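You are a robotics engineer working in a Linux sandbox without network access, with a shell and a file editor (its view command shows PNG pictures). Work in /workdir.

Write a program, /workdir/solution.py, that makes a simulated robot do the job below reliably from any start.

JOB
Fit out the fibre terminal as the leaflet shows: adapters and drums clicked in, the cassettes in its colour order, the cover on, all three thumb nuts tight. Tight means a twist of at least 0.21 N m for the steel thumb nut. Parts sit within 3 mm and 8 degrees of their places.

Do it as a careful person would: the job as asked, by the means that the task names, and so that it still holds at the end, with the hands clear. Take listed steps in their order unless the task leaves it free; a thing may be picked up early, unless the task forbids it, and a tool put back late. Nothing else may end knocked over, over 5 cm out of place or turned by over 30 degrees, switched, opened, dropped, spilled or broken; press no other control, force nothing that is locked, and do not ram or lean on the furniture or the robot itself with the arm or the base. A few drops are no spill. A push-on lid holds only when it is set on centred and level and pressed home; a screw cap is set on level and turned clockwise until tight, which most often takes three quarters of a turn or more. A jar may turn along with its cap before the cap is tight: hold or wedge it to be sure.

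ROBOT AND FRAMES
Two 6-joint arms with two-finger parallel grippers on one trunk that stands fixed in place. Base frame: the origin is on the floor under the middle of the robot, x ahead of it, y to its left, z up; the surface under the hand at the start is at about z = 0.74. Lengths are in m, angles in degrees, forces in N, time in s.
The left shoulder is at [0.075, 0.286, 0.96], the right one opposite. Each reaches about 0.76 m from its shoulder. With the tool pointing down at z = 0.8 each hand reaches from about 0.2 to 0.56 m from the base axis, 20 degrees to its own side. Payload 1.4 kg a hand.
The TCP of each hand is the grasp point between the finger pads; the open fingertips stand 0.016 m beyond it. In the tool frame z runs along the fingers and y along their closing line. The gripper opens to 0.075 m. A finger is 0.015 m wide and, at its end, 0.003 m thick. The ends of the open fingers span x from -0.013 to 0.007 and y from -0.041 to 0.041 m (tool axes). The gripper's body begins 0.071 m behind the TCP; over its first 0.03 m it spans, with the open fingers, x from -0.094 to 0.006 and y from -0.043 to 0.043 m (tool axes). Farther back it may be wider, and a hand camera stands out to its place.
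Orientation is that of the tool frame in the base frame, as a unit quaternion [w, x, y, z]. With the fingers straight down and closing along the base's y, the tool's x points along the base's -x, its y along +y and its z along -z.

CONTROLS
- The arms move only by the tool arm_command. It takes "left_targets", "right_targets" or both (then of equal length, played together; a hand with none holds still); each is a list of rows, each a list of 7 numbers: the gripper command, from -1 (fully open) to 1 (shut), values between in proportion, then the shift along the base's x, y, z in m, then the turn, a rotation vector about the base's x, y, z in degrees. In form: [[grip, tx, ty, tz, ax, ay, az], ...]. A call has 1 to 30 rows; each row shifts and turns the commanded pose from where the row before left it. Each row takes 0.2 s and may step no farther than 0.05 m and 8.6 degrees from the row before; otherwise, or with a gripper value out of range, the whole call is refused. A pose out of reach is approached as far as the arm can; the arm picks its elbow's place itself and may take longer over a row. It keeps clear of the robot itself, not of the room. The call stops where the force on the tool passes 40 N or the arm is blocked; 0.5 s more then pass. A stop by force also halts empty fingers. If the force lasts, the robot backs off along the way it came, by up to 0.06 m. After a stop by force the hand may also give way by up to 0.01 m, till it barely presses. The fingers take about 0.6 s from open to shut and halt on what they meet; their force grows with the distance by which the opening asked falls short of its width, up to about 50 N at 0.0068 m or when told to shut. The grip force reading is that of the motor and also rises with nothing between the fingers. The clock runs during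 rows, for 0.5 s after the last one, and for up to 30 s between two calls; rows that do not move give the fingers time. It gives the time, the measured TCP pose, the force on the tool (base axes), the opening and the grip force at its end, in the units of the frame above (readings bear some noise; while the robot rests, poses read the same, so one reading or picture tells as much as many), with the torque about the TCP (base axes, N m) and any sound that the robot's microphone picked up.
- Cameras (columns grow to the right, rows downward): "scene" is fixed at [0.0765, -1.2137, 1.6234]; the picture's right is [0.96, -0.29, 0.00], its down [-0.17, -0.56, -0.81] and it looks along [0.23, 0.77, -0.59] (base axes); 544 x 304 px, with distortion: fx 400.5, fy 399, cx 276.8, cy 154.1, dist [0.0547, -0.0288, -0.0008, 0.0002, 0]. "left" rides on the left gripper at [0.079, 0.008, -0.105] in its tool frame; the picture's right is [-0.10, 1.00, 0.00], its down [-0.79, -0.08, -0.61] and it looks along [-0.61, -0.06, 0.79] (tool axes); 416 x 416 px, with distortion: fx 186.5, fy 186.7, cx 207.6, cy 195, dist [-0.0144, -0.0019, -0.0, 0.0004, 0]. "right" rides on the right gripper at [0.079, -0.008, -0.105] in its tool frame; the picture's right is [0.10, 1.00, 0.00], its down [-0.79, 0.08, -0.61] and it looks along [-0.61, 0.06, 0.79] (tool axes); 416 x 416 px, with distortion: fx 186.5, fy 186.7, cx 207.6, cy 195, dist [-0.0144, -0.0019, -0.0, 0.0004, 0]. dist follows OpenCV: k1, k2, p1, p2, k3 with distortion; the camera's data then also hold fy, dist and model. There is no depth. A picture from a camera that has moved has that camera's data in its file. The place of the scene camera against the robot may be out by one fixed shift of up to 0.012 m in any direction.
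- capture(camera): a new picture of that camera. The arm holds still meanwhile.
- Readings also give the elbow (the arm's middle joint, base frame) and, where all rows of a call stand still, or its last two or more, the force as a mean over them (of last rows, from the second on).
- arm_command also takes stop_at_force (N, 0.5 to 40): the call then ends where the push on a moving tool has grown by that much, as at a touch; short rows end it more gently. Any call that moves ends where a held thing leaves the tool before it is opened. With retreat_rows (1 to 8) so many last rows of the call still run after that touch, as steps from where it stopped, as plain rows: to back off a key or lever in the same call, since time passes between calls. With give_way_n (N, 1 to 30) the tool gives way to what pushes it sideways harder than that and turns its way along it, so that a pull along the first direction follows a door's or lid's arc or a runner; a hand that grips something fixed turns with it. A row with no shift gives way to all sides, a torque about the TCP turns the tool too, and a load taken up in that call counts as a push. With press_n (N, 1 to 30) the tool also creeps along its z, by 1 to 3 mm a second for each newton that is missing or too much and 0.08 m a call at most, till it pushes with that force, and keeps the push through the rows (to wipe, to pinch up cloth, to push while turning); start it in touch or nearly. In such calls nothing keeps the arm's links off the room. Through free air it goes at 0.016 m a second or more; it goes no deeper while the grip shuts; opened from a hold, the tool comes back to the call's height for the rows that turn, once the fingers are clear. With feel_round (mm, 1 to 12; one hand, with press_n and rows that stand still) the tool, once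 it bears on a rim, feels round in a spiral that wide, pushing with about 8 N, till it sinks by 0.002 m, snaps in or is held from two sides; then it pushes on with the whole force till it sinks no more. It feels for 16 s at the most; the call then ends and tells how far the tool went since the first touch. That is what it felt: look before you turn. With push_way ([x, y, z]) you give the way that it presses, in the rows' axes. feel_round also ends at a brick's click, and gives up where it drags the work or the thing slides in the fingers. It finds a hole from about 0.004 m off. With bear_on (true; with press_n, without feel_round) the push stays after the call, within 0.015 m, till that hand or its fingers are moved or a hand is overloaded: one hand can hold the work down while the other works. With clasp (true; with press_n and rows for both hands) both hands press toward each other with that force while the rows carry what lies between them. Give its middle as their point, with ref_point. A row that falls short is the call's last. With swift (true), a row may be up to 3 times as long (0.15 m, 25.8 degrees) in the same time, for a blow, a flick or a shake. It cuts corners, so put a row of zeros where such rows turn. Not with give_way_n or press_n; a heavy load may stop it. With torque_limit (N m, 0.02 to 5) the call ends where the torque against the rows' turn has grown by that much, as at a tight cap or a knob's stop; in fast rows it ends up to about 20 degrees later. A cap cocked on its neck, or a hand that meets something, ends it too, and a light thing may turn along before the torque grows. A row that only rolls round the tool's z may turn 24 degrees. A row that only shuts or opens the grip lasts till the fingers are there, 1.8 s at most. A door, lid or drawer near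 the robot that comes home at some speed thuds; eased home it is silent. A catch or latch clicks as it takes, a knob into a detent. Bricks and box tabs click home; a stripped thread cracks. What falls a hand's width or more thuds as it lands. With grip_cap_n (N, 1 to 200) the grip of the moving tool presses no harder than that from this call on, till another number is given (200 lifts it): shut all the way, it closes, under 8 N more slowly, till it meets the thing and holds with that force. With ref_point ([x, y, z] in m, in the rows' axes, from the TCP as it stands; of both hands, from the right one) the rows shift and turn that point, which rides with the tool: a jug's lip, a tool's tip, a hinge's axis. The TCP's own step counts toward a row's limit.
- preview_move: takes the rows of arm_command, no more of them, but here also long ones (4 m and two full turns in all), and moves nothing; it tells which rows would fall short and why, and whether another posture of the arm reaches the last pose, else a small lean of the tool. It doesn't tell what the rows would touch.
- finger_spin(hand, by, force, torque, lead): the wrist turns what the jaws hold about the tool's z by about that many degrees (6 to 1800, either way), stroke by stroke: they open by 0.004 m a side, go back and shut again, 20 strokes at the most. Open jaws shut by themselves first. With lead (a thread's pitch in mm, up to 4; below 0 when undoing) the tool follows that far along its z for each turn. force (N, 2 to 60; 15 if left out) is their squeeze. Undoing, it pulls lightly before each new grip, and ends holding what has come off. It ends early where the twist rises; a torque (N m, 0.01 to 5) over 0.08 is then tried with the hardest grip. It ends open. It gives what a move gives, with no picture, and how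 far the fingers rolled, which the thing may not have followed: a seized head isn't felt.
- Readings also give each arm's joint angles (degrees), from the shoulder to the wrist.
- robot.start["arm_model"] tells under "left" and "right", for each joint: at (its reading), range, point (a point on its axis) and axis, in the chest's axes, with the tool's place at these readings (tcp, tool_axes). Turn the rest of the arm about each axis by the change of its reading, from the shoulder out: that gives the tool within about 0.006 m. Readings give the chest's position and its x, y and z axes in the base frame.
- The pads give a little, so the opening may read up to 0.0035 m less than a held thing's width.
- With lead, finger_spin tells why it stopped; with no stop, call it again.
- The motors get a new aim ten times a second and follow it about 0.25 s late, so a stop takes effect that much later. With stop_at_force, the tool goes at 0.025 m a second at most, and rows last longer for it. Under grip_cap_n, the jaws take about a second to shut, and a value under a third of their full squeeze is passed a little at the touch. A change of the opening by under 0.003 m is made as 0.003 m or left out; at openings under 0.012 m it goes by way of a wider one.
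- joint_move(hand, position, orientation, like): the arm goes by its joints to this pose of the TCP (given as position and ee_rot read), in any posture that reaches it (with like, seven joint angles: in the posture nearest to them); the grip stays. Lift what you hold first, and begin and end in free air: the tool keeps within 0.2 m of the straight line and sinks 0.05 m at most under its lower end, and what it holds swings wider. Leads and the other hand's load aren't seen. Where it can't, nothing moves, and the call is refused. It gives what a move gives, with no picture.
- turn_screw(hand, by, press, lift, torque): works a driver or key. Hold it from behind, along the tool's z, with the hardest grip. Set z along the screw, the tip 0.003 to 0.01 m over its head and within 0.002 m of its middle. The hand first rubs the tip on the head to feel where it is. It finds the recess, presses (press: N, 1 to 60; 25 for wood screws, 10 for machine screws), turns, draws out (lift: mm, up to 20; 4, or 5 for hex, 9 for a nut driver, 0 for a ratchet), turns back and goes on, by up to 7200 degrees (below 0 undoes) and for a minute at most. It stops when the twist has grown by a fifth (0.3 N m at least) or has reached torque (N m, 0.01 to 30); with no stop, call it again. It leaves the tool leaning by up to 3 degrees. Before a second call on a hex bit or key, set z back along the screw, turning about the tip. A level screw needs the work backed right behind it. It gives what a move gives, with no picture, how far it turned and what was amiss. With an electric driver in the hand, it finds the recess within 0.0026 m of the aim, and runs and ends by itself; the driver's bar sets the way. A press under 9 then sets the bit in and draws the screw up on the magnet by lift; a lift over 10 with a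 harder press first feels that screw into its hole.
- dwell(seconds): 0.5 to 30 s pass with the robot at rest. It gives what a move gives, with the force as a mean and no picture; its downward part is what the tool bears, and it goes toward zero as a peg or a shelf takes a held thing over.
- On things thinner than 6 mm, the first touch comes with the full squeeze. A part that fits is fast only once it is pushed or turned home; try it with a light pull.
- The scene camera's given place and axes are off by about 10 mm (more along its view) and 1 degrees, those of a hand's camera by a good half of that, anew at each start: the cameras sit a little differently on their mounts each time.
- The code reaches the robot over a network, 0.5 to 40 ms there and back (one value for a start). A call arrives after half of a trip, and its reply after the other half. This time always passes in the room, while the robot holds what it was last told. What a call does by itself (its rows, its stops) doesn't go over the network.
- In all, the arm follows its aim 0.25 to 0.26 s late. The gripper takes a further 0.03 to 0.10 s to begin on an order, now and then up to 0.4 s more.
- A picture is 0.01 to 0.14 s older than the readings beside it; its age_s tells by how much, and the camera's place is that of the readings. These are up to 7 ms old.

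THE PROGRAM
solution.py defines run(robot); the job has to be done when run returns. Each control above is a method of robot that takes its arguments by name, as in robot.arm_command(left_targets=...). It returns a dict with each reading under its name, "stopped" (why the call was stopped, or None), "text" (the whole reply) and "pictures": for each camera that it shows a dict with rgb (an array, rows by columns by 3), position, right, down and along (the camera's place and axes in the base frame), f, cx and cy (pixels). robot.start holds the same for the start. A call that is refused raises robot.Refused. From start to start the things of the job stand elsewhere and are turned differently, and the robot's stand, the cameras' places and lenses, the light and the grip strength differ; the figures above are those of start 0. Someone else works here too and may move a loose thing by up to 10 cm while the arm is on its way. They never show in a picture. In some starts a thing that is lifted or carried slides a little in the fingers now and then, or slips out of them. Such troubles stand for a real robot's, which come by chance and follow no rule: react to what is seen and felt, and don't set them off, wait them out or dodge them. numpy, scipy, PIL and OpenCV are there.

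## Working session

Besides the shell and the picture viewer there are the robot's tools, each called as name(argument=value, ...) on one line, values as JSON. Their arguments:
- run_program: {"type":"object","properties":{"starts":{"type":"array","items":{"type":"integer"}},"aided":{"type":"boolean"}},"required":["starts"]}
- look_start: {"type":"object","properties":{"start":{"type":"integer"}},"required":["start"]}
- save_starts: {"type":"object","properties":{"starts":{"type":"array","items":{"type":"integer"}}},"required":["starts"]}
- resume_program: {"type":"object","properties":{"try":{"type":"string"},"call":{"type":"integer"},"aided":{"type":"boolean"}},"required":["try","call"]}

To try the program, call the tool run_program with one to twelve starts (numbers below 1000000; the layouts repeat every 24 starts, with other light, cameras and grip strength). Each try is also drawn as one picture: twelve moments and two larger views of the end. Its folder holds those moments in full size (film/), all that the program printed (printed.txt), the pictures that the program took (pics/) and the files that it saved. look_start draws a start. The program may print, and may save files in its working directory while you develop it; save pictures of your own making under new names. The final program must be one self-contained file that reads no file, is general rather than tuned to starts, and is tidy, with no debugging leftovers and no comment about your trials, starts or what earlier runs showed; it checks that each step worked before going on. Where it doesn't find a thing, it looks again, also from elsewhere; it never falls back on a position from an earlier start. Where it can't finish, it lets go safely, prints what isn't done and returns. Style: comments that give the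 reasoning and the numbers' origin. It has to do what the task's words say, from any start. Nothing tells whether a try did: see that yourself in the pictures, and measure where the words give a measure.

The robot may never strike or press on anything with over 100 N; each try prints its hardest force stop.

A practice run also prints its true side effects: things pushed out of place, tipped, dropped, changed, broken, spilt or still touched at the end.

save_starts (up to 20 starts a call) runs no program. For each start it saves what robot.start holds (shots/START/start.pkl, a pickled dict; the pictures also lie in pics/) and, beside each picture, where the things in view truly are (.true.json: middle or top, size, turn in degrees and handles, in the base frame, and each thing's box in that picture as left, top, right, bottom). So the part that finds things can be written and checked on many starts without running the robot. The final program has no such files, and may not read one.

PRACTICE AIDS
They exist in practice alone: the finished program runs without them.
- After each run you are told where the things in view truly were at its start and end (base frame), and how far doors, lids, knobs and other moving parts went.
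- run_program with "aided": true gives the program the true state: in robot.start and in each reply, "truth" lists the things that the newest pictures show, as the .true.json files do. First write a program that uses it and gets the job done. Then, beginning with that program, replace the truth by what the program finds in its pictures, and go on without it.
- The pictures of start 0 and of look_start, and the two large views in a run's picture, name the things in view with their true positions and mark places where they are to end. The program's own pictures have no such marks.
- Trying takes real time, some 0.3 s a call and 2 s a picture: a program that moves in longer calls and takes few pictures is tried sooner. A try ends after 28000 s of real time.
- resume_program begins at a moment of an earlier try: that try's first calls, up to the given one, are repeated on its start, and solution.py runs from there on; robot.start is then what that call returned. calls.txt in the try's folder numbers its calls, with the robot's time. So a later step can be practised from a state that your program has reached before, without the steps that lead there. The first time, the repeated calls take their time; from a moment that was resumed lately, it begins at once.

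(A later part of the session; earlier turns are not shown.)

View /workdir/v/a.png

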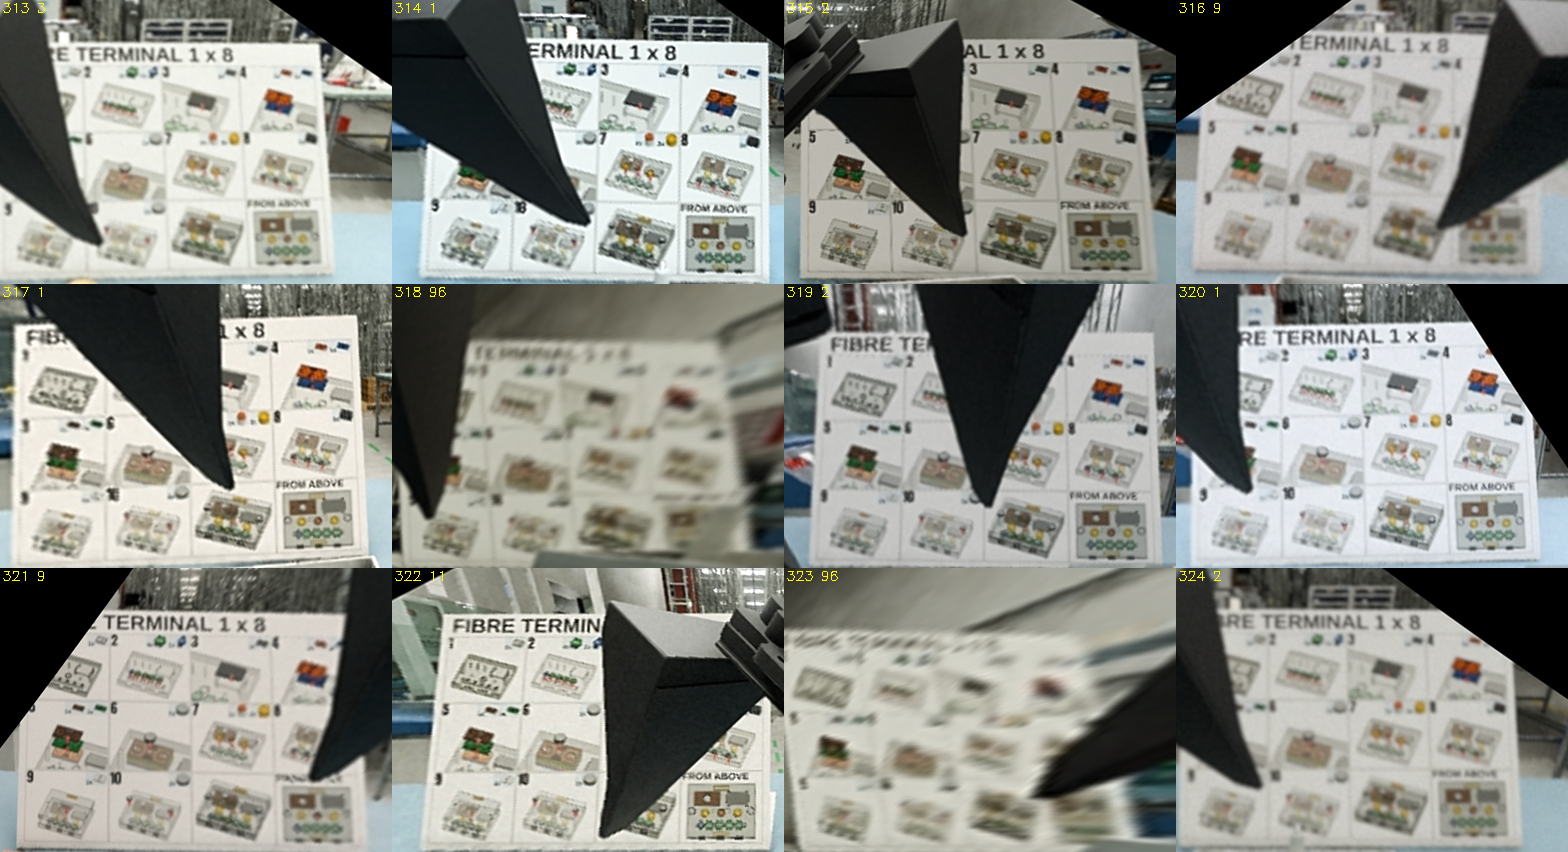

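```bash
cd /workdir/dev; sed -n '/def rake/,$p' ../src/g_hands.py | sed -n '14,75p'; cat x7.py; grep -n "def nut" -A8 devtools.py
```

```text
        arm.touch(raised(tool, -1), down)
        length = np.linalg.norm(shift)
        tools = [moved(tool, shift * share - UP) for share in np.linspace(0, 1, int(length / 8) + 2)]
        with contextlib.suppress(Stopped):  # part of the way is a gain too
            # The table rubs with about half the load.
            arm.play([arm.aim_for(pose, down * (0.5 * shift / length - UP)) for pose in tools])
        DEV('raked', thing.kind.name, shift, DEV.six(step_to(tools[-1], arm.tool)))  #dbg
        thing.pose, arm.goal = moved(thing.pose, (arm.tool - tool)[:3, 3] * [1, 1, 0]), arm.tool
        self.lose_sight(thing)
        arm.line(raised(arm.goal, 45))

    def slide(self, grip, path):
        """Take the housing by a wall and slide it through these poses."""
        arm = grip.arm
        self.travel(arm, raised(tool_for(grip, self.housing.pose), OVER_POSTS - 16), grip.hold.width + 20)
        for reach, height in ((15, 26), (5, 0)):
            self.check_housing(self.look(arm), reach)
            if apart(self.housing.pose, path[0]) > 20:
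                raise Trouble("the housing has moved")
            arm.settle(raised(tool_for(grip, self.housing.pose), height), (2, 2, 2), 3)
        held, height = inverse(self.housing.pose) @ arm.tool, arm.tool[2, 3]
        try:
            arm.jaws(SHUT, grip_cap_n=200)
            held = inverse(self.housing.pose) @ arm.tool
            if arm.opening < grip.hold.width + 4:
                self.tow(arm, held, path)
        finally:  # however that ended, the pull is eased off and the jaws open before the hand rises
            self.set_housing(levelled(arm.tool @ inverse(held)))
            arm.goal, self.housing_in_doubt = arm.tool, True
            arm.line(raised(arm.goal, min(height - arm.goal[2, 3], 0)))
            arm.jaws(grip.hold.width + 20)
            arm.line(raised(arm.goal, OVER_POSTS - 16))
        self.check_housing(self.look(arm), 25)
        self.set_housing(levelled(self.housing.pose))
        self.housing_in_doubt = False

    def tow(self, arm, held, path):
        """The housing trails the soft arm by up to 25 mm, and by more only if it has caught.
        At the end, the aim is set beyond by what is still missing."""
        for stage in (path[i:i + 4] for i in range(0, len(path) - 1, 3)):
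            now = self.drag(arm, held, stage)
            DEV('towed', misplaced(now, stage[-1]))  #dbg
            if misplaced(now, stage[-1]) > 38:
                raise Trouble("the housing has caught on something")
        goal = path[-1]
        for _ in range(2):
            DEV('slid', DEV.xyw(path[0]), DEV.xyw(path[-1]), DEV.xyw(now), arm.opening, arm.wrench)  #dbg
            further = goal @ inverse(now) @ path[-1]
            if 6 < misplaced(now, path[-1]) < 30 and arm.leeway(further @ held) > -5:
                now, goal = self.drag(arm, held, [goal, further]), further

    def drag(self, arm, held, path):
        """Go through these poses of the housing, and tell where it has got to.
        Friction at its four corners, 4.5 N in all, is in part made up for in advance."""
        feet, aims = HOUSING.corners[::2], []
        for a, b in zip(path, path[1:]):
            ways = apply(b, feet) - apply(a, feet)
            forces = 2.5 / 4 * ways / (np.linalg.norm(ways, axis=1, keepdims=True) + 1)
            for pose in (between(a, b, share) for share in (1 / 3, 2 / 3, 1)):
                tool = raised(pose, self.housing.pose[2, 3]) @ held
                twist = np.cross(apply(pose, feet) - tool[:3, 3], forces)[:, 2].sum()
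                aims.append(arm.aim_for(tool, forces.sum(0), twist))
from lib import *; import lib,os
N=int(os.getcwd().split('start')[-1].split('/')[0]) if 'start' in os.getcwd() else 0
CAP=3700
def hook(job):
    adv=job.advance; last=[0,0]; crash=DEV.crash; n=[0]
    def advance(s):
        c=sum(x.fast for st in job.steps for x in st)
        if c>last[0]: last[:]=c,DEV.clock
        if DEV.clock>CAP or DEV.clock>last[1]+750: raise KeyboardInterrupt
        adv(s)
    def crashed():
        crash(); n[0]+=1
        if n[0]>2: raise KeyboardInterrupt
    job.advance=advance; DEV.crash=crashed
def run(robot):
    DEV.hook=hook; lib.print=lambda *a: None
    try: lib.run(robot)
    except KeyboardInterrupt: DEV.save()
    print(round(DEV.clock),[s.name for s in sum(DEV.J.open_steps(),[])])
```

run_program(starts=[325,329,333,334,335,336,337,338,341,342,343,348], aided=true)

```text
start 325: the program ran to its end; ended at 3173 s after 2049 calls; force stops 0; side effects: none; picture: runs/026_start325/film.png
truly, at the start (base frame, m): terminal housing middle [0.623, 0.038, 0.777], turned -104.0 degrees; splitter cartridge middle [0.56, 0.291, 0.746], turned 48.0 degrees; blue splice cassette middle [0.618, 0.472, 0.744], turned -96.0 degrees; orange splice cassette middle [0.703, 0.266, 0.744], turned -105.0 degrees; green splice cassette middle [0.488, 0.521, 0.744], turned -156.0 degrees; brown splice cassette middle [0.767, 0.453, 0.744], turned 36.0 degrees; desiccant capsule middle [0.602, -0.166, 0.755], turned -42.0 degrees; cable grommet middle [0.395, 0.068, 0.751], turned 165.0 degrees; cable grommet middle [0.455, -0.107, 0.751], turned -33.0 degrees; cable grommet middle [0.453, -0.446, 0.751], turned 62.0 degrees; clear cover middle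 [0.726, -0.347, 0.768], turned 169.0 degrees; single adapter middle [0.445, 0.183, 0.753], turned -90.0 degrees; twin adapter middle [0.445, 0.279, 0.753], turned -90.0 degrees; twin adapter middle [0.445, 0.228, 0.753], turned -90.0 degrees; twin adapter middle [0.445, 0.142, 0.753], turned -90.0 degrees; twin adapter middle [0.445, 0.091, 0.753], turned -90.0 degrees
truly, at the end (base frame, m): terminal housing middle [0.523, 0.436, 0.777], turned -68.0 degrees; splitter cartridge middle [0.59, 0.396, 0.756], turned -68.0 degrees; blue splice cassette middle [0.546, 0.505, 0.748], turned 112.0 degrees; orange splice cassette middle [0.546, 0.504, 0.757], turned 112.0 degrees; green splice cassette middle [0.546, 0.504, 0.766], turned 112.0 degrees; brown splice cassette middle [0.547, 0.505, 0.775], turned -68.0 degrees; desiccant capsule middle [0.516, 0.433, 0.759], turned 19.0 degrees; cable grommet middle [0.454, 0.333, 0.763], turned 112.0 degrees; clear cover middle [0.523, 0.438, 0.802], turned 112.0 degrees; twin adapter middle [0.498, 0.351, 0.763], turned -68.0 degrees; twin adapter middle [0.484, 0.387, 0.763], turned -68.0 degrees; twin adapter middle [0.455, 0.457, 0.763], turned 111.0 degrees; twin adapter middle [0.47, 0.422, 0.763], turned 112.0 degrees; slack drum middle [0.493, 0.491, 0.755], turned -27.0 degrees; slack drum middle [0.539, 0.376, 0.755], turned -73.0 degrees; steel thumb nut middle [0.481, 0.541, 0.814], turned -172.0 degrees
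3173 []

start 329: the program ran to its end; ended at 2848 s after 1721 calls; force stops 0; side effects: none; picture: runs/026_start329/film.png
truly, at the start (base frame, m): terminal housing middle [0.581, -0.116, 0.777], turned -4.0 degrees; splitter cartridge middle [0.493, 0.144, 0.746], turned -118.0 degrees; blue splice cassette middle [0.409, 0.273, 0.744], turned -79.0 degrees; orange splice cassette middle [0.679, 0.094, 0.744], turned 84.0 degrees; green splice cassette middle [0.597, 0.088, 0.744], turned -92.0 degrees; brown splice cassette middle [0.605, 0.285, 0.744], turned -14.0 degrees; desiccant capsule middle [0.37, -0.469, 0.755], turned 64.0 degrees; cable grommet middle [0.372, -0.18, 0.751], turned -10.0 degrees; cable grommet middle [0.426, -0.566, 0.751], turned -71.0 degrees; cable grommet middle [0.346, -0.281, 0.751], turned -46.0 degrees; clear cover middle [0.595, -0.441, 0.768], turned -96.0 degrees; single adapter middle [0.395, 0.033, 0.753], turned -90.0 degrees; twin adapter middle [0.401, 0.158, 0.753], turned -104.0 degrees; twin adapter middle [0.395, 0.078, 0.753], turned -90.0 degrees; twin adapter middle [0.395, -0.008, 0.753], turned -90.0 degrees; twin adapter middle [0.466, 0.062, 0.745], turned -94.0 degrees
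truly, at the end (base frame, m): terminal housing middle [0.532, -0.038, 0.777], turned -84.0 degrees; splitter cartridge middle [0.586, -0.094, 0.756], turned 96.0 degrees; blue splice cassette middle [0.572, 0.022, 0.748], turned 96.0 degrees; orange splice cassette middle [0.573, 0.022, 0.757], turned 96.0 degrees; green splice cassette middle [0.573, 0.023, 0.766], turned -83.0 degrees; brown splice cassette middle [0.573, 0.022, 0.775], turned -83.0 degrees; desiccant capsule middle [0.524, -0.039, 0.759], turned 24.0 degrees; cable grommet middle [0.422, 0.02, 0.763], turned 96.0 degrees; cable grommet middle [0.43, -0.05, 0.763], turned 96.0 degrees; cable grommet middle [0.438, -0.119, 0.763], turned 96.0 degrees; clear cover middle [0.532, -0.038, 0.802], turned 96.0 degrees; single adapter middle [0.469, 0.032, 0.763], turned 97.0 degrees; twin adapter middle [0.486, -0.113, 0.763], turned 96.0 degrees; twin adapter middle [0.473, 0.0, 0.763], turned 97.0 degrees; twin adapter middle [0.477, -0.037, 0.763], turned 97.0 degrees; twin adapter middle [0.481, -0.075, 0.763], turned 97.0 degrees
2848 []

start 333: the program ran to its end; ended at 2826 s after 1587 calls; force stops 0; side effects: none; picture: runs/026_start333/film.png
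truly, at the start (base frame, m): terminal housing middle [0.505, -0.065, 0.777], turned -90.0 degrees; splitter cartridge middle [0.414, 0.126, 0.746], turned -94.0 degrees; blue splice cassette middle [0.483, 0.354, 0.744], turned 109.0 degrees; orange splice cassette middle [0.665, 0.158, 0.744], turned -94.0 degrees; green splice cassette middle [0.532, 0.151, 0.744], turned 125.0 degrees; brown splice cassette middle [0.703, 0.308, 0.744], turned -127.0 degrees; desiccant capsule middle [0.452, -0.247, 0.755], turned 17.0 degrees; cable grommet middle [0.36, -0.249, 0.751], turned -112.0 degrees; cable grommet middle [0.368, -0.529, 0.751], turned -143.0 degrees; cable grommet middle [0.414, -0.516, 0.751], turned -64.0 degrees; clear cover middle [0.645, -0.424, 0.768], turned -178.0 degrees; single adapter middle [0.345, 0.083, 0.753], turned -90.0 degrees; twin adapter middle [0.345, 0.179, 0.753], turned -90.0 degrees; twin adapter middle [0.345, 0.128, 0.753], turned -90.0 degrees; twin adapter middle [0.345, 0.042, 0.753], turned -90.0 degrees; twin adapter middle [0.345, -0.009, 0.753], turned -90.0 degrees
truly, at the end (base frame, m): terminal housing middle [0.472, 0.044, 0.777], turned -85.0 degrees; splitter cartridge middle [0.524, -0.014, 0.756], turned -85.0 degrees; blue splice cassette middle [0.515, 0.102, 0.748], turned 95.0 degrees; orange splice cassette middle [0.515, 0.103, 0.757], turned -85.0 degrees; green splice cassette middle [0.514, 0.102, 0.766], turned -85.0 degrees; brown splice cassette middle [0.515, 0.102, 0.775], turned 95.0 degrees; desiccant capsule middle [0.464, 0.044, 0.759], turned 51.0 degrees; cable grommet middle [0.375, -0.034, 0.763], turned -85.0 degrees; cable grommet middle [0.364, 0.106, 0.763], turned -85.0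 degrees; cable grommet middle [0.369, 0.036, 0.763], turned 95.0 degrees; clear cover middle [0.473, 0.045, 0.802], turned -85.0 degrees; single adapter middle [0.411, 0.115, 0.763], turned -85.0 degrees; twin adapter middle [0.423, -0.03, 0.763], turned -85.0 degrees; twin adapter middle [0.42, 0.008, 0.763], turned -85.0 degrees; twin adapter middle [0.414, 0.084, 0.763], turned -85.0 degrees; twin adapter middle [0.417, 0.046, 0.763], turned -85.0 degrees
2826 []

start 334: the program ran to its end; ended at 2611 s after 1532 calls; force stops 0; side effects: none; picture: runs/026_start334/film.png
truly, at the start (base frame, m): terminal housing middle [0.455, -0.115, 0.777], turned -90.0 degrees; splitter cartridge middle [0.426, 0.301, 0.746], turned -2.0 degrees; blue splice cassette middle [0.451, 0.109, 0.744], turned -91.0 degrees; orange splice cassette middle [0.57, 0.121, 0.744], turned -95.0 degrees; green splice cassette middle [0.373, 0.139, 0.744], turned 94.0 degrees; brown splice cassette middle [0.589, 0.263, 0.744], turned -88.0 degrees; desiccant capsule middle [0.364, -0.419, 0.755], turned -41.0 degrees; cable grommet middle [0.308, -0.416, 0.751], turned 70.0 degrees; cable grommet middle [0.302, -0.189, 0.751], turned 49.0 degrees; cable grommet middle [0.266, -0.37, 0.751], turned -13.0 degrees; clear cover middle [0.512, -0.454, 0.768], turned 93.0 degrees; single adapter middle [0.295, 0.033, 0.753], turned -90.0 degrees; twin adapter middle [0.294, 0.164, 0.751], turned -84.0 degrees; twin adapter middle [0.3, 0.105, 0.753], turned -94.0 degrees; twin adapter middle [0.295, -0.008, 0.753], turned -90.0 degrees; twin adapter middle [0.295, -0.059, 0.753], turned -90.0 degrees
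truly, at the end (base frame, m): terminal housing middle [0.444, -0.13, 0.777], turned -18.0 degrees; splitter cartridge middle [0.518, -0.105, 0.756], turned -17.0 degrees; blue splice cassette middle [0.406, -0.069, 0.748], turned -18.0 degrees; orange splice cassette middle [0.407, -0.069, 0.757], turned -18.0 degrees; green splice cassette middle [0.406, -0.069, 0.766], turned 162.0 degrees; brown splice cassette middle [0.406, -0.069, 0.775], turned 162.0 degrees; desiccant capsule middle [0.442, -0.138, 0.759], turned 59.0 degrees; cable grommet middle [0.346, -0.208, 0.763], turned 162.0 degrees; cable grommet middle [0.479, -0.25, 0.763], turned -18.0 degrees; cable grommet middle [0.412, -0.229, 0.763], turned -18.0 degrees; clear cover middle [0.443, -0.13, 0.802], turned 162.0 degrees; single adapter middle [0.355, -0.16, 0.763], turned -18.0 degrees; twin adapter middle [0.494, -0.204, 0.763], turned -18.0 degrees; twin adapter middle [0.385, -0.169, 0.763], turned -18.0 degrees; twin adapter middle [0.421, -0.181, 0.763], turned -18.0 degrees; twin adapter middle [0.457, -0.192, 0.763], turned -18.0 degrees
2610 []

start 335: the program ran to its end; ended at 2738 s after 1636 calls; force stops 0; side effects: none; picture: runs/026_start335/film.png
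truly, at the start (base frame, m): terminal housing middle [0.593, 0.093, 0.777], turned -89.0 degrees; splitter cartridge middle [0.538, 0.303, 0.746], turned 105.0 degrees; blue splice cassette middle [0.598, 0.434, 0.744], turned -73.0 degrees; orange splice cassette middle [0.79, 0.292, 0.744], turned -73.0 degrees; green splice cassette middle [0.643, 0.305, 0.744], turned -108.0 degrees; brown splice cassette middle [0.624, 0.604, 0.744], turned -62.0 degrees; desiccant capsule middle [0.463, -0.391, 0.755], turned -110.0 degrees; cable grommet middle [0.733, 0.127, 0.751], turned -119.0 degrees; cable grommet middle [0.478, -0.167, 0.751], turned 44.0 degrees; cable grommet middle [0.487, -0.251, 0.751], turned -64.0 degrees; clear cover middle [0.646, -0.188, 0.768], turned -89.0 degrees; single adapter middle [0.445, 0.233, 0.753], turned -90.0 degrees; twin adapter middle [0.447, 0.343, 0.753], turned -102.0 degrees; twin adapter middle [0.447, 0.288, 0.753], turned -88.0 degrees; twin adapter middle [0.445, 0.192, 0.753], turned -90.0 degrees; twin adapter middle [0.447, 0.104, 0.751], turned -92.0 degrees
truly, at the end (base frame, m): terminal housing middle [0.547, 0.456, 0.777], turned -72.0 degrees; splitter cartridge middle [0.611, 0.411, 0.756], turned 108.0 degrees; blue splice cassette middle [0.574, 0.522, 0.748], turned -72.0 degrees; orange splice cassette middle [0.574, 0.523, 0.757], turned 108.0 degrees; green splice cassette middle [0.575, 0.523, 0.766], turned -72.0 degrees; brown splice cassette middle [0.575, 0.523, 0.775], turned -72.0 degrees; desiccant capsule middle [0.539, 0.453, 0.759], turned 134.0 degrees; cable grommet middle [0.723, 0.086, 0.747], turned -107.0 degrees; cable grommet middle [0.448, 0.424, 0.763], turned -72.0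 degrees; cable grommet middle [0.47, 0.357, 0.763], turned 108.0 degrees; clear cover middle [0.638, -0.283, 0.768], turned -86.0 degrees; single adapter middle [0.471, 0.511, 0.763], turned -72.0 degrees; twin adapter middle [0.492, 0.445, 0.763], turned 109.0 degrees; twin adapter middle [0.504, 0.409, 0.763], turned -71.0 degrees; twin adapter middle [0.48, 0.481, 0.763], turned -71.0 degrees; twin adapter middle [0.516, 0.373, 0.763], turned -71.0 degrees
2738 ['grommet 1', 'cover', 'left cover nut', 'right cover nut']

start 336: the program ran to its end; ended at 2308 s after 1463 calls; force stops 0; side effects: none; picture: runs/026_start336/film.png
truly, at the start (base frame, m): terminal housing middle [0.488, -0.126, 0.777], turned -92.0 degrees; splitter cartridge middle [0.274, 0.298, 0.746], turned -131.0 degrees; blue splice cassette middle [0.378, 0.112, 0.744], turned -78.0 degrees; orange splice cassette middle [0.603, 0.083, 0.744], turned -146.0 degrees; green splice cassette middle [0.406, 0.239, 0.744], turned -73.0 degrees; brown splice cassette middle [0.537, 0.223, 0.744], turned -63.0 degrees; desiccant capsule middle [0.259, -0.522, 0.755], turned -138.0 degrees; cable grommet middle [0.296, -0.338, 0.751], turned 178.0 degrees; cable grommet middle [0.354, -0.348, 0.751], turned 82.0 degrees; cable grommet middle [0.271, -0.285, 0.751], turned -99.0 degrees; clear cover middle [0.511, -0.419, 0.768], turned -94.0 degrees; single adapter middle [0.295, 0.033, 0.753], turned -90.0 degrees; twin adapter middle [0.294, 0.134, 0.753], turned -102.0 degrees; twin adapter middle [0.295, 0.078, 0.753], turned -90.0 degrees; twin adapter middle [0.295, -0.008, 0.753], turned -90.0 degrees; twin adapter middle [0.327, -0.141, 0.745], turned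 -104.0 degrees
truly, at the end (base frame, m): terminal housing middle [0.476, -0.123, 0.777], turned -95.0 degrees; splitter cartridge middle [0.518, -0.19, 0.756], turned -95.0 degrees; blue splice cassette middle [0.528, -0.072, 0.748], turned -95.0 degrees; orange splice cassette middle [0.528, -0.073, 0.757], turned -95.0 degrees; green splice cassette middle [0.528, -0.073, 0.766], turned 85.0 degrees; brown splice cassette middle [0.527, -0.073, 0.775], turned 86.0 degrees; desiccant capsule middle [0.467, -0.123, 0.759], turned -66.0 degrees; cable grommet middle [0.373, -0.115, 0.763], turned -95.0 degrees; cable grommet middle [0.379, -0.045, 0.763], turned -95.0 degrees; cable grommet middle [0.367, -0.184, 0.763], turned -95.0 degrees; clear cover middle [0.476, -0.123, 0.802], turned 86.0 degrees; single adapter middle [0.427, -0.043, 0.763], turned -95.0 degrees; twin adapter middle [0.425, -0.075, 0.763], turned -95.0 degrees; twin adapter middle [0.421, -0.112, 0.763], turned -95.0 degrees; twin adapter middle [0.418, -0.15, 0.763], turned -95.0 degrees; twin adapter middle [0.415, -0.188, 0.763], turned -95.0 degrees
2308 []

start 337: the program ran to its end; ended at 2903 s after 1771 calls; force stops 0; side effects: none; picture: runs/026_start337/film.png
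truly, at the start (base frame, m): terminal housing middle [0.555, -0.015, 0.777], turned -90.0 degrees; splitter cartridge middle [0.432, 0.301, 0.746], turned -176.0 degrees; blue splice cassette middle [0.55, 0.315, 0.744], turned -94.0 degrees; orange splice cassette middle [0.683, 0.216, 0.744], turned -87.0 degrees; green splice cassette middle [0.527, 0.19, 0.744], turned 90.0 degrees; brown splice cassette middle [0.662, 0.385, 0.744], turned -54.0 degrees; desiccant capsule middle [0.374, -0.285, 0.755], turned 34.0 degrees; cable grommet middle [0.447, -0.329, 0.751], turned 122.0 degrees; cable grommet middle [0.402, -0.4, 0.751], turned -132.0 degrees; cable grommet middle [0.425, -0.258, 0.751], turned -126.0 degrees; clear cover middle [0.598, -0.361, 0.768], turned -85.0 degrees; single adapter middle [0.451, 0.18, 0.745], turned -87.0 degrees; twin adapter middle [0.398, 0.237, 0.753], turned -93.0 degrees; twin adapter middle [0.395, 0.178, 0.753], turned -90.0 degrees; twin adapter middle [0.395, 0.092, 0.753], turned -90.0 degrees; twin adapter middle [0.395, 0.041, 0.753], turned -90.0 degrees
truly, at the end (base frame, m): terminal housing middle [0.51, 0.178, 0.777], turned -90.0 degrees; splitter cartridge middle [0.557, 0.117, 0.756], turned -90.0 degrees; blue splice cassette middle [0.557, 0.234, 0.748], turned 90.0 degrees; orange splice cassette middle [0.557, 0.233, 0.757], turned -90.0 degrees; green splice cassette middle [0.557, 0.233, 0.766], turned -90.0 degrees; brown splice cassette middle [0.556, 0.233, 0.775], turned -90.0 degrees; desiccant capsule middle [0.502, 0.178, 0.759], turned 92.0 degrees; cable grommet middle [0.407, 0.108, 0.763], turned -90.0 degrees; cable grommet middle [0.406, 0.178, 0.763], turned -90.0 degrees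; cable grommet middle [0.406, 0.248, 0.763], turned -90.0 degrees; clear cover middle [0.51, 0.18, 0.802], turned -90.0 degrees; single adapter middle [0.454, 0.254, 0.763], turned -90.0 degrees; twin adapter middle [0.455, 0.185, 0.763], turned -90.0 degrees; twin adapter middle [0.454, 0.223, 0.763], turned -90.0 degrees; twin adapter middle [0.455, 0.147, 0.763], turned -90.0 degrees; twin adapter middle [0.455, 0.109, 0.763], turned -89.0 degrees
2903 []

start 338: the program ran to its end; ended at 2947 s after 1822 calls; force stops 0; side effects: none; picture: runs/026_start338/film.png
truly, at the start (base frame, m): terminal housing middle [0.576, 0.001, 0.777], turned 3.0 degrees; splitter cartridge middle [0.484, 0.17, 0.746], turned 164.0 degrees; blue splice cassette middle [0.418, 0.478, 0.744], turned 24.0 degrees; orange splice cassette middle [0.578, 0.21, 0.744], turned -86.0 degrees; green splice cassette middle [0.706, 0.362, 0.744], turned -101.0 degrees; brown splice cassette middle [0.597, 0.4, 0.744], turned -63.0 degrees; desiccant capsule middle [0.415, -0.462, 0.755], turned 35.0 degrees; cable grommet middle [0.438, -0.326, 0.751], turned -125.0 degrees; cable grommet middle [0.508, -0.447, 0.751], turned 82.0 degrees; cable grommet middle [0.361, -0.212, 0.751], turned -90.0 degrees; clear cover middle [0.593, -0.269, 0.768], turned -86.0 degrees; single adapter middle [0.395, 0.183, 0.753], turned -90.0 degrees; twin adapter middle [0.467, 0.281, 0.745], turned -80.0 degrees; twin adapter middle [0.395, 0.249, 0.753], turned -87.0 degrees; twin adapter middle [0.395, 0.142, 0.753], turned -90.0 degrees; twin adapter middle [0.388, 0.079, 0.753], turned -109.0 degrees
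truly, at the end (base frame, m): terminal housing middle [0.463, -0.106, 0.777], turned -37.0 degrees; splitter cartridge middle [0.541, -0.105, 0.756], turned 143.0 degrees; blue splice cassette middle [0.447, -0.034, 0.748], turned -37.0 degrees; orange splice cassette middle [0.447, -0.034, 0.757], turned -37.0 degrees; green splice cassette middle [0.447, -0.034, 0.766], turned -37.0 degrees; brown splice cassette middle [0.447, -0.035, 0.775], turned -37.0 degrees; desiccant capsule middle [0.454, -0.115, 0.76], turned 115.0 degrees; cable grommet middle [0.401, -0.188, 0.763], turned 143.0 degrees; cable grommet middle [0.345, -0.146, 0.763], turned 143.0 degrees; cable grommet middle [0.457, -0.23, 0.763], turned -37.0 degrees; clear cover middle [0.643, -0.436, 0.768], turned 23.0 degrees; single adapter middle [0.369, -0.104, 0.763], turned 143.0 degrees; twin adapter middle [0.455, -0.168, 0.764], turned 143.0 degrees; twin adapter middle [0.485, -0.191, 0.763], turned -37.0 degrees; twin adapter middle [0.425, -0.146, 0.763], turned 143.0 degrees; twin adapter middle [0.394, -0.123, 0.763], turned 143.0 degrees
2946 ['cover', 'left cover nut', 'right cover nut']

start 341: the program ran to its end; ended at 2691 s after 1609 calls; force stops 0; side effects: none; picture: runs/026_start341/film.png
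truly, at the start (base frame, m): terminal housing middle [0.523, -0.073, 0.777], turned -93.0 degrees; splitter cartridge middle [0.442, 0.158, 0.746], turned -119.0 degrees; blue splice cassette middle [0.512, 0.448, 0.744], turned -103.0 degrees; orange splice cassette middle [0.609, 0.201, 0.744], turned -98.0 degrees; green splice cassette middle [0.53, 0.16, 0.744], turned -91.0 degrees; brown splice cassette middle [0.734, 0.305, 0.744], turned -58.0 degrees; desiccant capsule middle [0.37, -0.353, 0.755], turned 146.0 degrees; cable grommet middle [0.482, -0.286, 0.751], turned -4.0 degrees; cable grommet middle [0.318, -0.292, 0.751], turned -12.0 degrees; cable grommet middle [0.363, -0.534, 0.751], turned 72.0 degrees; clear cover middle [0.561, -0.481, 0.768], turned 163.0 degrees; single adapter middle [0.345, 0.083, 0.753], turned -90.0 degrees; twin adapter middle [0.346, 0.186, 0.753], turned -93.0 degrees; twin adapter middle [0.345, 0.128, 0.753], turned -90.0 degrees; twin adapter middle [0.345, 0.042, 0.753], turned -90.0 degrees; twin adapter middle [0.341, -0.117, 0.745], turned -118.0 degrees
truly, at the end (base frame, m): terminal housing middle [0.481, -0.125, 0.777], turned -94.0 degrees; splitter cartridge middle [0.523, -0.191, 0.756], turned -95.0 degrees; blue splice cassette middle [0.532, -0.073, 0.748], turned -94.0 degrees; orange splice cassette middle [0.532, -0.074, 0.757], turned -94.0 degrees; green splice cassette middle [0.532, -0.073, 0.766], turned 86.0 degrees; brown splice cassette middle [0.532, -0.073, 0.775], turned 86.0 degrees; desiccant capsule middle [0.473, -0.125, 0.759], turned 173.0 degrees; cable grommet middle [0.384, -0.047, 0.763], turned 86.0 degrees; cable grommet middle [0.379, -0.117, 0.763], turned 86.0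 degrees; cable grommet middle [0.373, -0.187, 0.763], turned -94.0 degrees; clear cover middle [0.481, -0.124, 0.802], turned -94.0 degrees; single adapter middle [0.432, -0.045, 0.763], turned -94.0 degrees; twin adapter middle [0.421, -0.19, 0.763], turned -94.0 degrees; twin adapter middle [0.424, -0.152, 0.763], turned -94.0 degrees; twin adapter middle [0.427, -0.115, 0.763], turned -94.0 degrees; twin adapter middle [0.43, -0.077, 0.763], turned -94.0 degrees
2691 []

start 342: the program ran to its end; ended at 3263 s after 1904 calls; force stops 0; side effects: none; picture: runs/026_start342/film.png
truly, at the start (base frame, m): terminal housing middle [0.575, 0.019, 0.777], turned -91.0 degrees; splitter cartridge middle [0.489, 0.229, 0.746], turned -82.0 degrees; blue splice cassette middle [0.388, 0.362, 0.744], turned 75.0 degrees; orange splice cassette middle [0.639, 0.221, 0.744], turned -154.0 degrees; green splice cassette middle [0.753, 0.394, 0.744], turned 103.0 degrees; brown splice cassette middle [0.632, 0.358, 0.744], turned 68.0 degrees; desiccant capsule middle [0.448, -0.344, 0.755], turned 82.0 degrees; cable grommet middle [0.357, -0.077, 0.751], turned -102.0 degrees; cable grommet middle [0.411, -0.185, 0.751], turned 25.0 degrees; cable grommet middle [0.355, -0.316, 0.751], turned -94.0 degrees; clear cover middle [0.605, -0.34, 0.768], turned -96.0 degrees; single adapter middle [0.395, 0.133, 0.753], turned -90.0 degrees; twin adapter middle [0.399, 0.263, 0.752], turned -87.0 degrees; twin adapter middle [0.402, 0.192, 0.753], turned -90.0 degrees; twin adapter middle [0.395, 0.092, 0.753], turned -90.0 degrees; twin adapter middle [0.426, -0.034, 0.745], turned -80.0 degrees
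truly, at the end (base frame, m): terminal housing middle [0.512, 0.013, 0.777], turned -90.0 degrees; splitter cartridge middle [0.559, -0.049, 0.756], turned -90.0 degrees; blue splice cassette middle [0.559, 0.069, 0.748], turned -90.0 degrees; orange splice cassette middle [0.559, 0.068, 0.757], turned 90.0 degrees; green splice cassette middle [0.559, 0.068, 0.766], turned 90.0 degrees; brown splice cassette middle [0.56, 0.068, 0.775], turned -90.0 degrees; desiccant capsule middle [0.504, 0.012, 0.759], turned 20.0 degrees; cable grommet middle [0.409, 0.082, 0.763], turned -89.0 degrees; cable grommet middle [0.409, 0.012, 0.763], turned 90.0 degrees; cable grommet middle [0.409, -0.058, 0.763], turned 90.0 degrees; clear cover middle [0.513, 0.013, 0.802], turned -90.0 degrees; single adapter middle [0.457, 0.089, 0.763], turned -90.0 degrees; twin adapter middle [0.457, 0.057, 0.763], turned 90.0 degrees; twin adapter middle [0.457, 0.019, 0.763], turned 91.0 degrees; twin adapter middle [0.458, -0.057, 0.763], turned -89.0 degrees; twin adapter middle [0.457, -0.019, 0.763], turned -89.0 degrees
3263 ['left cover nut']

start 343: the program ran to its end; ended at 3611 s after 2225 calls; force stops 0; side effects: none; picture: runs/026_start343/film.png
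truly, at the start (base frame, m): terminal housing middle [0.632, -0.079, 0.777], turned -91.0 degrees; splitter cartridge middle [0.478, 0.294, 0.746], turned 83.0 degrees; blue splice cassette middle [0.622, 0.303, 0.744], turned -144.0 degrees; orange splice cassette middle [0.764, 0.349, 0.744], turned 76.0 degrees; green splice cassette middle [0.634, 0.411, 0.744], turned 166.0 degrees; brown splice cassette middle [0.62, 0.136, 0.744], turned -90.0 degrees; desiccant capsule middle [0.409, -0.324, 0.755], turned -45.0 degrees; cable grommet middle [0.418, -0.188, 0.751], turned -143.0 degrees; cable grommet middle [0.427, -0.422, 0.751], turned -16.0 degrees; cable grommet middle [0.462, -0.194, 0.751], turned 98.0 degrees; clear cover middle [0.653, -0.37, 0.768], turned -90.0 degrees; single adapter middle [0.446, 0.086, 0.753], turned -87.0 degrees; twin adapter middle [0.512, 0.187, 0.745], turned -79.0 degrees; twin adapter middle [0.45, 0.137, 0.753], turned -90.0 degrees; twin adapter middle [0.445, 0.042, 0.753], turned -90.0 degrees; twin adapter middle [0.445, -0.009, 0.753], turned -90.0 degrees
truly, at the end (base frame, m): terminal housing middle [0.526, 0.363, 0.777], turned -102.0 degrees; splitter cartridge middle [0.558, 0.292, 0.756], turned 77.0 degrees; blue splice cassette middle [0.583, 0.406, 0.748], turned 77.0 degrees; orange splice cassette middle [0.583, 0.406, 0.757], turned -102.0 degrees; green splice cassette middle [0.583, 0.406, 0.766], turned 77.0 degrees; brown splice cassette middle [0.583, 0.407, 0.775], turned -102.0 degrees; desiccant capsule middle [0.518, 0.364, 0.759], turned -162.0 degrees; cable grommet middle [0.425, 0.385, 0.763], turned 78.0 degrees; cable grommet middle [0.439, 0.453, 0.763], turned 78.0 degrees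; clear cover middle [0.527, 0.363, 0.802], turned -102.0 degrees; single adapter middle [0.488, 0.449, 0.763], turned -102.0 degrees; twin adapter middle [0.481, 0.418, 0.763], turned -102.0 degrees; twin adapter middle [0.465, 0.344, 0.763], turned 77.0 degrees; twin adapter middle [0.473, 0.381, 0.763], turned -101.0 degrees; twin adapter middle [0.457, 0.307, 0.763], turned 78.0 degrees; slack drum middle [0.504, 0.304, 0.755], turned -163.0 degrees
3611 []

start 348: the program ran to its end; ended at 3291 s after 2142 calls; force stops 0; side effects: ft nut on the floor; picture: runs/026_start348/film.png
truly, at the start (base frame, m): terminal housing middle [0.572, 0.006, 0.777], turned -175.0 degrees; splitter cartridge middle [0.433, 0.335, 0.746], turned -87.0 degrees; blue splice cassette middle [0.457, 0.497, 0.744], turned 101.0 degrees; orange splice cassette middle [0.689, 0.227, 0.744], turned -104.0 degrees; green splice cassette middle [0.563, 0.235, 0.744], turned -114.0 degrees; brown splice cassette middle [0.801, 0.289, 0.744], turned 76.0 degrees; desiccant capsule middle [0.421, -0.239, 0.755], turned 62.0 degrees; cable grommet middle [0.627, -0.163, 0.751], turned 169.0 degrees; cable grommet middle [0.459, -0.201, 0.751], turned 180.0 degrees; cable grommet middle [0.362, -0.315, 0.751], turned 179.0 degrees; clear cover middle [0.6, -0.325, 0.768], turned -87.0 degrees; single adapter middle [0.394, 0.184, 0.753], turned -90.0 degrees; twin adapter middle [0.399, 0.232, 0.753], turned -98.0 degrees; twin adapter middle [0.456, 0.18, 0.745], turned -86.0 degrees; twin adapter middle [0.395, 0.092, 0.753], turned -90.0 degrees; twin adapter middle [0.395, 0.003, 0.75], turned -88.0 degrees
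truly, at the end (base frame, m): terminal housing middle [0.553, 0.044, 0.777], turned -107.0 degrees; splitter cartridge middle [0.579, -0.029, 0.756], turned -107.0 degrees; blue splice cassette middle [0.615, 0.083, 0.748], turned 72.0 degrees; orange splice cassette middle [0.615, 0.083, 0.757], turned -107.0 degrees; green splice cassette middle [0.615, 0.083, 0.766], turned 73.0 degrees; brown splice cassette middle [0.613, 0.082, 0.775], turned 73.0 degrees; desiccant capsule middle [0.546, 0.047, 0.759], turned 105.0 degrees; cable grommet middle [0.454, 0.075, 0.763], turned 73.0 degrees; cable grommet middle [0.434, 0.008, 0.763], turned -107.0 degrees; cable grommet middle [0.475, 0.142, 0.763], turned 73.0 degrees; clear cover middle [0.55, 0.046, 0.808], turned -106.0 degrees; single adapter middle [0.523, 0.133, 0.763], turned 72.0 degrees; twin adapter middle [0.514, 0.103, 0.763], turned 72.0 degrees; twin adapter middle [0.491, 0.031, 0.763], turned 72.0 degrees; twin adapter middle [0.48, -0.005, 0.763], turned 72.0 degrees; twin adapter middle [0.502, 0.067, 0.763], turned 73.0 degrees
3291 ['left cover nut']
```

```bash
cd /workdir/dev; N=1 ./sq 026_start335 026_start338 026_start342 026_start348 | cut -c1-140
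```

```text
== 026_start335
[438s c300 p69] TROUBLE the green adapter cannot be taken as planned
[498s c344 p76] TROUBLE the grommet is out of reach
[558s c358 p80] TROUBLE the cover is not where it was
[2148s c1393 p260] TROUBLE the grommet is not where it was
[2408s c1492 p281] TROUBLE the grommet was not gripped properly
   x7 TROUBLE the grommet is not where it was
   x3 TROUBLE the grommet was not gripped properly
   x2 TROUBLE the grommet is out of reach
[2738s c1636 p319] cpu 611.77 wall 5237.5
== 026_start338
[476s c337 p67] TROUBLE the cover cannot be taken as planned
[497s c341 p68] TROUBLE the cover is not where it was
[614s c388 p79] TROUBLE the right arm: it did not get to its place
[657s c406 p83] TROUBLE the thumb nut is not where it was
[1066s c690 p134] TROUBLE the brown cassette is not where it was
[1612s c996 p182] TROUBLE the capsule does not enter its guides
[1789s c1147 p207] TROUBLE the grommet is not where it was
[2131s c1392 p260] TROUBLE the thumb nut cannot be taken as planned
[2131s c1392 p260] TROUBLE there is no better place for the housing
   x3 TROUBLE the cover is not where it was
   x7 TROUBLE the right arm: it did not get to its place
   x3 TROUBLE the grommet is not where it was
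   x8 TROUBLE the thumb nut is not where it was
   x9 TROUBLE there is no better place for the housing
[2946s c1822 p378] cpu 700.86 wall 5681.2
== 026_start342
[359s c237 p52] cannot -3.3 8.0
[359s c237 p52] TROUBLE the adapter 2 cannot be fitted as it is held
[838s c594 p114] TROUBLE the brown cassette cannot be taken as planned
[1545s c1019 p183] TROUBLE the drum is not where it was
[2774s c1679 p298] TROUBLE the thumb nut is not on its stud
[2969s c1765 p325] TROUBLE the thumb nut is not to be seen
[3071s c1815 p341] TROUBLE the thumb nut is not where it was
   x3 TROUBLE the drum is not where it was
   x2 TROUBLE the thumb nut is not to be seen
   x3 TROUBLE the adapter  cannot be fitted as it is held
   x3 cannot  
[3263s c1904 p368] cpu 709.37 wall 7029.38
== 026_start348
[836s c600 p122] TROUBLE the green cassette is not where it was
[1783s c1296 p241] TROUBLE the cover cannot be taken as planned
[1892s c1368 p253] TROUBLE the right arm: it did not get to its place
[2038s c1476 p270] TROUBLE the thumb nut is not on its stud
[2121s c1522 p279] TROUBLE the thumb nut cannot be got hold of
[2237s c1584 p290] HEARD heard: thud, thud, thud
[2679s c1762 p330] TROUBLE the thumb nut is not to be seen
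[2818s c1822 p349] TROUBLE the thumb nut is not where it was
[2867s c1848 p354] TROUBLE the thumb nut was not gripped properly
   x2 TROUBLE the right arm: it did not get to its place
   x2 TROUBLE the thumb nut is not where it was
   x7 TROUBLE the thumb nut was not gripped properly
   x2 TROUBLE the cover cannot be taken as planned
[3291s c2142 p428] cpu 720.55 wall 6742.71
```

```bash
cd /workdir/dev; ./lg 026_start348 1880 2250 "PLAN|TROUBLE|took|lifted|landed|wiggled|inside|push|INSPECT|turned|pulled|turn |height|stroke|HEARD|lie |grip (c|u)|test" | cut -c1-140
```

```text
[1880s c1359 p251] took cover error 0.1 13.6 [0 0 -1 0 -0.3 0]
[1881s c1360 p251] lifted cover 32.07
[1882s c1362 p252] grip cover 13.9 [0.6 0 0.1 0.1 -0.2 -0.1] 0.78 0.78 => [0.5 0 0.1 0 -0.2 -0.1]
[1888s c1366 p253] grip cover 13.6 [-0.1 0.1 0 0 0.1 0] 0.77 0.6 => [0 0 0 0 0.1 0]
[1892s c1368 p253] TROUBLE the right arm: it did not get to its place
[1893s c1369 p253] test lift 51.28
[1902s c1374 p254] grip cover 13.6 [0.2 -0.1 -0.1 0.1 -0.2 0] 0.75 0.75 => [0 0 0 0 -0.2 0]
[1908s c1381 p255] PLAN fit cover right 35 7.28 7.61
[1927s c1395 p257] took cover error -0.61 13.6 [-0.6 0 1.1 0 -0.1 0]
[1928s c1396 p257] lifted cover 30.45
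[1930s c1399 p258] grip cover 13.6 [-0.3 0 0.4 -0.1 -0.4 -0.2] 0.74 0.73 => [-0.2 0 0.3 -0.1 -0.4 -0.1]
[1937s c1402 p259] grip cover 13.6 [-0.2 0 0.1 0.1 0.1 0.1] 0.72 0.72 => [0 0 0 0 0.1 0]
[1943s c1407 p260] grip cover 13.6 [-0.1 0.1 0 0 0 0] 0.72 0.72 => [0 0 0 0 0 0]
[1948s c1410 p260] landed [-2 1.6 0.8 0.3 0.9 0] depth 11.2
[1949s c1412 p261] grip cover 13.6 [0.1 0 0 0.1 0 0] 0.69 0.69 => [0 0 0 0 0 0]
[1949s c1412 p261] inside [-1.3 -0.5 1.9 0.1 0.9 -0.1]
[1955s c1415 p261] push 14 [-1.8 1.7 -5.3] [4.9 3.4 10] 
[1961s c1421 p262] INSPECT cover [-0.4 0 0 0.1 0 0.2] 0.97
[1961s c1421 p262] PLAN fit right cover nut right 16 0.82 4.04
[1980s c1436 p264] took thumb nut error -1.2 26.9 [1.4 0 2.2 0 0 0]
[1980s c1437 p264] lifted thumb nut 31.13
[1981s c1439 p265] stroke [210 37.5] 120.0 16
[1997s c1452 p267] landed [-0.3 0 3.7 0.1 0.3 0] depth 7.6
[2004s c1454 p267] turned [-0.1 0.2 3.2 -0.1 0.5 0.3]
[2007s c1458 p268] pulled [-0.3 0.2 6.3 -1.7 0.4 0.6] [3.5 1.2 -3.5] [4.9 3.2 5.4]
[2014s c1461 p268] stroke [225 15] 120.0 16
[2021s c1464 p269] height 5.88
[2025s c1467 p269] TROUBLE the right arm: it did not get to its place
[2025s c1467 p269] stroke [210 37.5] 120.0 16
[2030s c1473 p270] height 6.25
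[2038s c1476 p270] TROUBLE the thumb nut is not on its stud
[2053s c1487 p273] lie thumb nut [612 -70 -42 27 102] [0.59, 0.55, 0.26]
[2053s c1487 p273] PLAN place [537 20 -99 2 1] -> [537 40 -99 0 0] 21.36 all 6562
[2053s c1487 p273] PLAN slide right 42 2 2
[2098s c1505 p276] PLAN place [539 40 -98 0 0] -> [539 20 -108 0 0] 38.28 all 6616
[2098s c1505 p276] PLAN slide right 42 2 2
[2121s c1522 p279] TROUBLE the thumb nut cannot be got hold of
[2139s c1531 p282] lie thumb nut [458 -67 175 21 110] [0.39, 0.44, 0.26]
[2139s c1531 p282] PLAN fit right cover nut right 16 1.18 4.23
[2173s c1545 p284] took thumb nut error 0.08 26.9 [1.7 0 0.7 0 -0.4 0]
[2174s c1546 p284] lifted thumb nut 34.17
[2175s c1548 p285] stroke [232.5 37.5] 135.0 16
[2191s c1561 p287] landed [0 -0.8 17.2 -0.5 -0.7 -0.3] depth 7.6
[2198s c1563 p287] turned [0 1.1 16.9 1.4 -0.5 0.8]
[2200s c1566 p288] pulled [0.4 -1.2 19.9 1.2 -0.9 0.6] [-3.7 -2 3.7] [-17.3 -9 -9.1]
[2215s c1575 p289] landed [13.1 2.5 18.3 -0.3 -9.2 0.7] depth 7.6
[2222s c1577 p289] turned [20.9 5.9 -4.7 7.3 -1.4 -0.9]
[2224s c1580 p290] pulled [23.2 -10.4 1.7 2.9 16.7 0.3] [-2.2 -3.2 1.9] [9.3 6.4 -1.5]
[2231s c1583 p290] stroke [225 30] 120.0 16
[2237s c1584 p290] HEARD heard: thud, thud, thud
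[2238s c1586 p291] height 4.95
```

```bash
cd /workdir/dev; ./lg 026_start342 2330 2990 "PLAN|TROUBLE|took|lifted|landed|wiggled|inside|push|INSPECT|turned|pulled|turn |stroke|HEARD|lie |grip (t|u)|test|height" | awk '/turn 8/{n++; if(n%6!=1) next} /height/{m++; if(m%4!=1) next} {print}' | cut -c1-140
```

```text
[2334s c1462 p265] height -0.96
[2348s c1464 p265] turn 8 26.7 0.08 [6.1 2.1 2.8 -90.4]
[2425s c1488 p269] height -2.51
[2476s c1504 p271] turn stopped the right arm: stopped in row 26 (right hand): the torque grew by the amount asked; the commanded pose is no
[2476s c1504 p271] turn 200 26.1 -0.01 [0 0 0 0]
[2480s c1509 p272] INSPECT right cover nut [-0.1 0.1 -0.6 -1 -0.7 0] 0.86
[2480s c1509 p272] PLAN stage thumb nut right 8 [341 -209 0 0 0] -> [363 75 90 0 0] 8.45
[2499s c1525 p274] took thumb nut error -1.7 26.7 [0.6 0 1 0 -0.4 0]
[2500s c1526 p274] lifted thumb nut 32.5
[2501s c1528 p275] grip thumb nut 26.7 [2.2 -0.2 -0.6 0 2.3 0] 0.97 0.97 => [1.3 -0.1 0.2 0 0.3 0]
[2505s c1531 p276] grip thumb nut 26.7 [-0.1 0 0.1 0 0.3 0] 0.99 0.78 => [0 0 0 0 0 0]
[2511s c1538 p277] PLAN fit left cover nut left 16 1.25 4.79
[2537s c1553 p279] took thumb nut error -1.06 26.7 [1 0 -0.2 0 -0.2 0]
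[2538s c1554 p279] lifted thumb nut 32.61
[2539s c1556 p280] grip thumb nut 26.7 [2.5 0.1 -0.3 0 2 0] 0.91 0.91 => [1.4 0.1 0.4 0 0.2 0]
[2539s c1556 p280] stroke [142.5 -7.5] 75.0 16
[2545s c1559 p281] grip thumb nut 26.7 [-0.5 0 0.4 0 0.1 0] 0.94 0.94 => [0 0 0 0 0 0]
[2552s c1564 p282] grip thumb nut 26.7 [0.4 0.1 -0.3 0 -0.4 0] 0.92 0.91 => [0 0 0 0 0 0]
[2557s c1568 p282] landed [-0.4 0.2 8.6 0.1 0.2 -0.2] depth 7.6
[2564s c1570 p282] turned [2.1 -1.7 6.1 -0.6 -0.1 0.2]
[2567s c1574 p283] grip thumb nut 26.7 [0.2 0 -0.2 0 -0.5 0] 0.95 0.96 => [0 0 0 0 0 0]
[2567s c1574 p283] pulled [2.2 -6 18.5 0.4 1.6 0] [1.2 -1.2 0.1] [-78.7 31 -18.7]
[2576s c1579 p284] grip thumb nut 26.7 [-0.1 0 0.1 0 -0.7 0] 0.95 0.96 => [0 0 0 0 -0.1 0]
[2582s c1583 p284] landed [0 0.9 8.6 0.1 -0.4 -0.3] depth 7.6
[2589s c1585 p284] turned [2.9 0.9 8.6 0.9 0.1 0]
[2592s c1589 p285] grip thumb nut 26.7 [-0.5 0 0.5 0 0.1 0] 0.86 0.86 => [0 0 0.1 0 0 0]
[2592s c1589 p285] pulled [3.8 -8.3 16.6 -0.4 1.9 0] [5.3 -2.2 0.1] [-71.6 28.6 -15.4]
[2600s c1594 p286] grip thumb nut 26.7 [-0.1 0 0.1 0 -0.1 0] 0.96 0.96 => [0 0 0 0 0 0]
[2607s c1598 p286] landed [-2.3 0.9 9.1 0.3 0.2 0] depth 7.6
[2614s c1600 p286] turned [-3.1 1.7 9.7 0.8 0.8 0.5]
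[2616s c1603 p287] grip thumb nut 26.1 [-0.3 -0.1 -1.3 0.1 -7.2 0] 0.85 0.86 => [-0.1 0 -0.5 0 -0.6 0]
[2616s c1603 p287] pulled [-0.4 -3.9 19.6 0.9 1.4 0.5] [5.5 -2.1 -0.3] [-7.1 2.2 -0.1]
[2624s c1608 p288] grip thumb nut 26.1 [-0.4 -0.1 -0.5 0.1 -5.6 0] 0.9 0.9 => [-0.1 0 -0.3 0 -0.5 0]
[2631s c1612 p288] landed [-0.4 0.8 8 0.1 0.3 -0.3] depth 7.6
[2638s c1614 p288] turned [1.9 -3.6 7.2 -0.5 0.5 0.3]
[2640s c1617 p289] grip thumb nut 26.1 [0 -0.1 -0.5 0.1 -5.9 0] 0.85 0.86 => [-0.1 0 -0.2 0 -0.5 0]
[2640s c1617 p289] pulled [2.1 -7 20.3 0.8 1.4 -0.1] [1.8 -1.4 -0.2] [48.8 -19.9 13.4]
[2648s c1622 p290] grip thumb nut 26.1 [-0.9 0 0.5 0.1 -4.9 0] 0.87 0.89 => [0 0 0 0 -0.4 0]
[2656s c1626 p290] landed [-3.2 0.1 7 0.5 0.3 -0.3] depth 7.6
[2663s c1628 p290] turned [-3.2 -7.2 -2.2 -2.1 1.3 0.3]
[2666s c1632 p291] grip thumb nut 26.1 [0.6 0 -0.7 0 -1.4 0] 0.87 0.89 => [0 0 -0.1 0 -0.1 0]
[2666s c1632 p291] pulled [-1.3 -1 8.3 0.9 2.4 -0.1] [9.6 -3.2 -2.3] [-158.8 67.1 -32.3]
[2671s c1635 p291] stroke [120 15] 75.0 16
[2695s c1647 p293] height 4.53
[2704s c1649 p293] turn 8 27.1 0.05 [-0.7 0.2 -1.9 -112.4]
[2753s c1671 p297] height 3.89
[2774s c1679 p298] TROUBLE the thumb nut is not on its stud
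[2796s c1689 p301] lie thumb nut [522 16 34 16 79] [0.56, 0.37, 0.35]
[2894s c1737 p316] lie thumb nut [336 477 -61 12 75] [0.08, 0.38, 0.14]
[2914s c1746 p319] lie thumb nut [329 542 -28 14 90] [0.3, 0.2, 0.53]
[2940s c1756 p322] lie thumb nut [560 564 90 22 112] [0.57, 0.31, -0.25]
[2969s c1765 p325] lie thumb nut [329 540 -29 14 89] [0.46, 0.24, 0.35]
[2969s c1765 p325] TROUBLE the thumb nut is not to be seen
```

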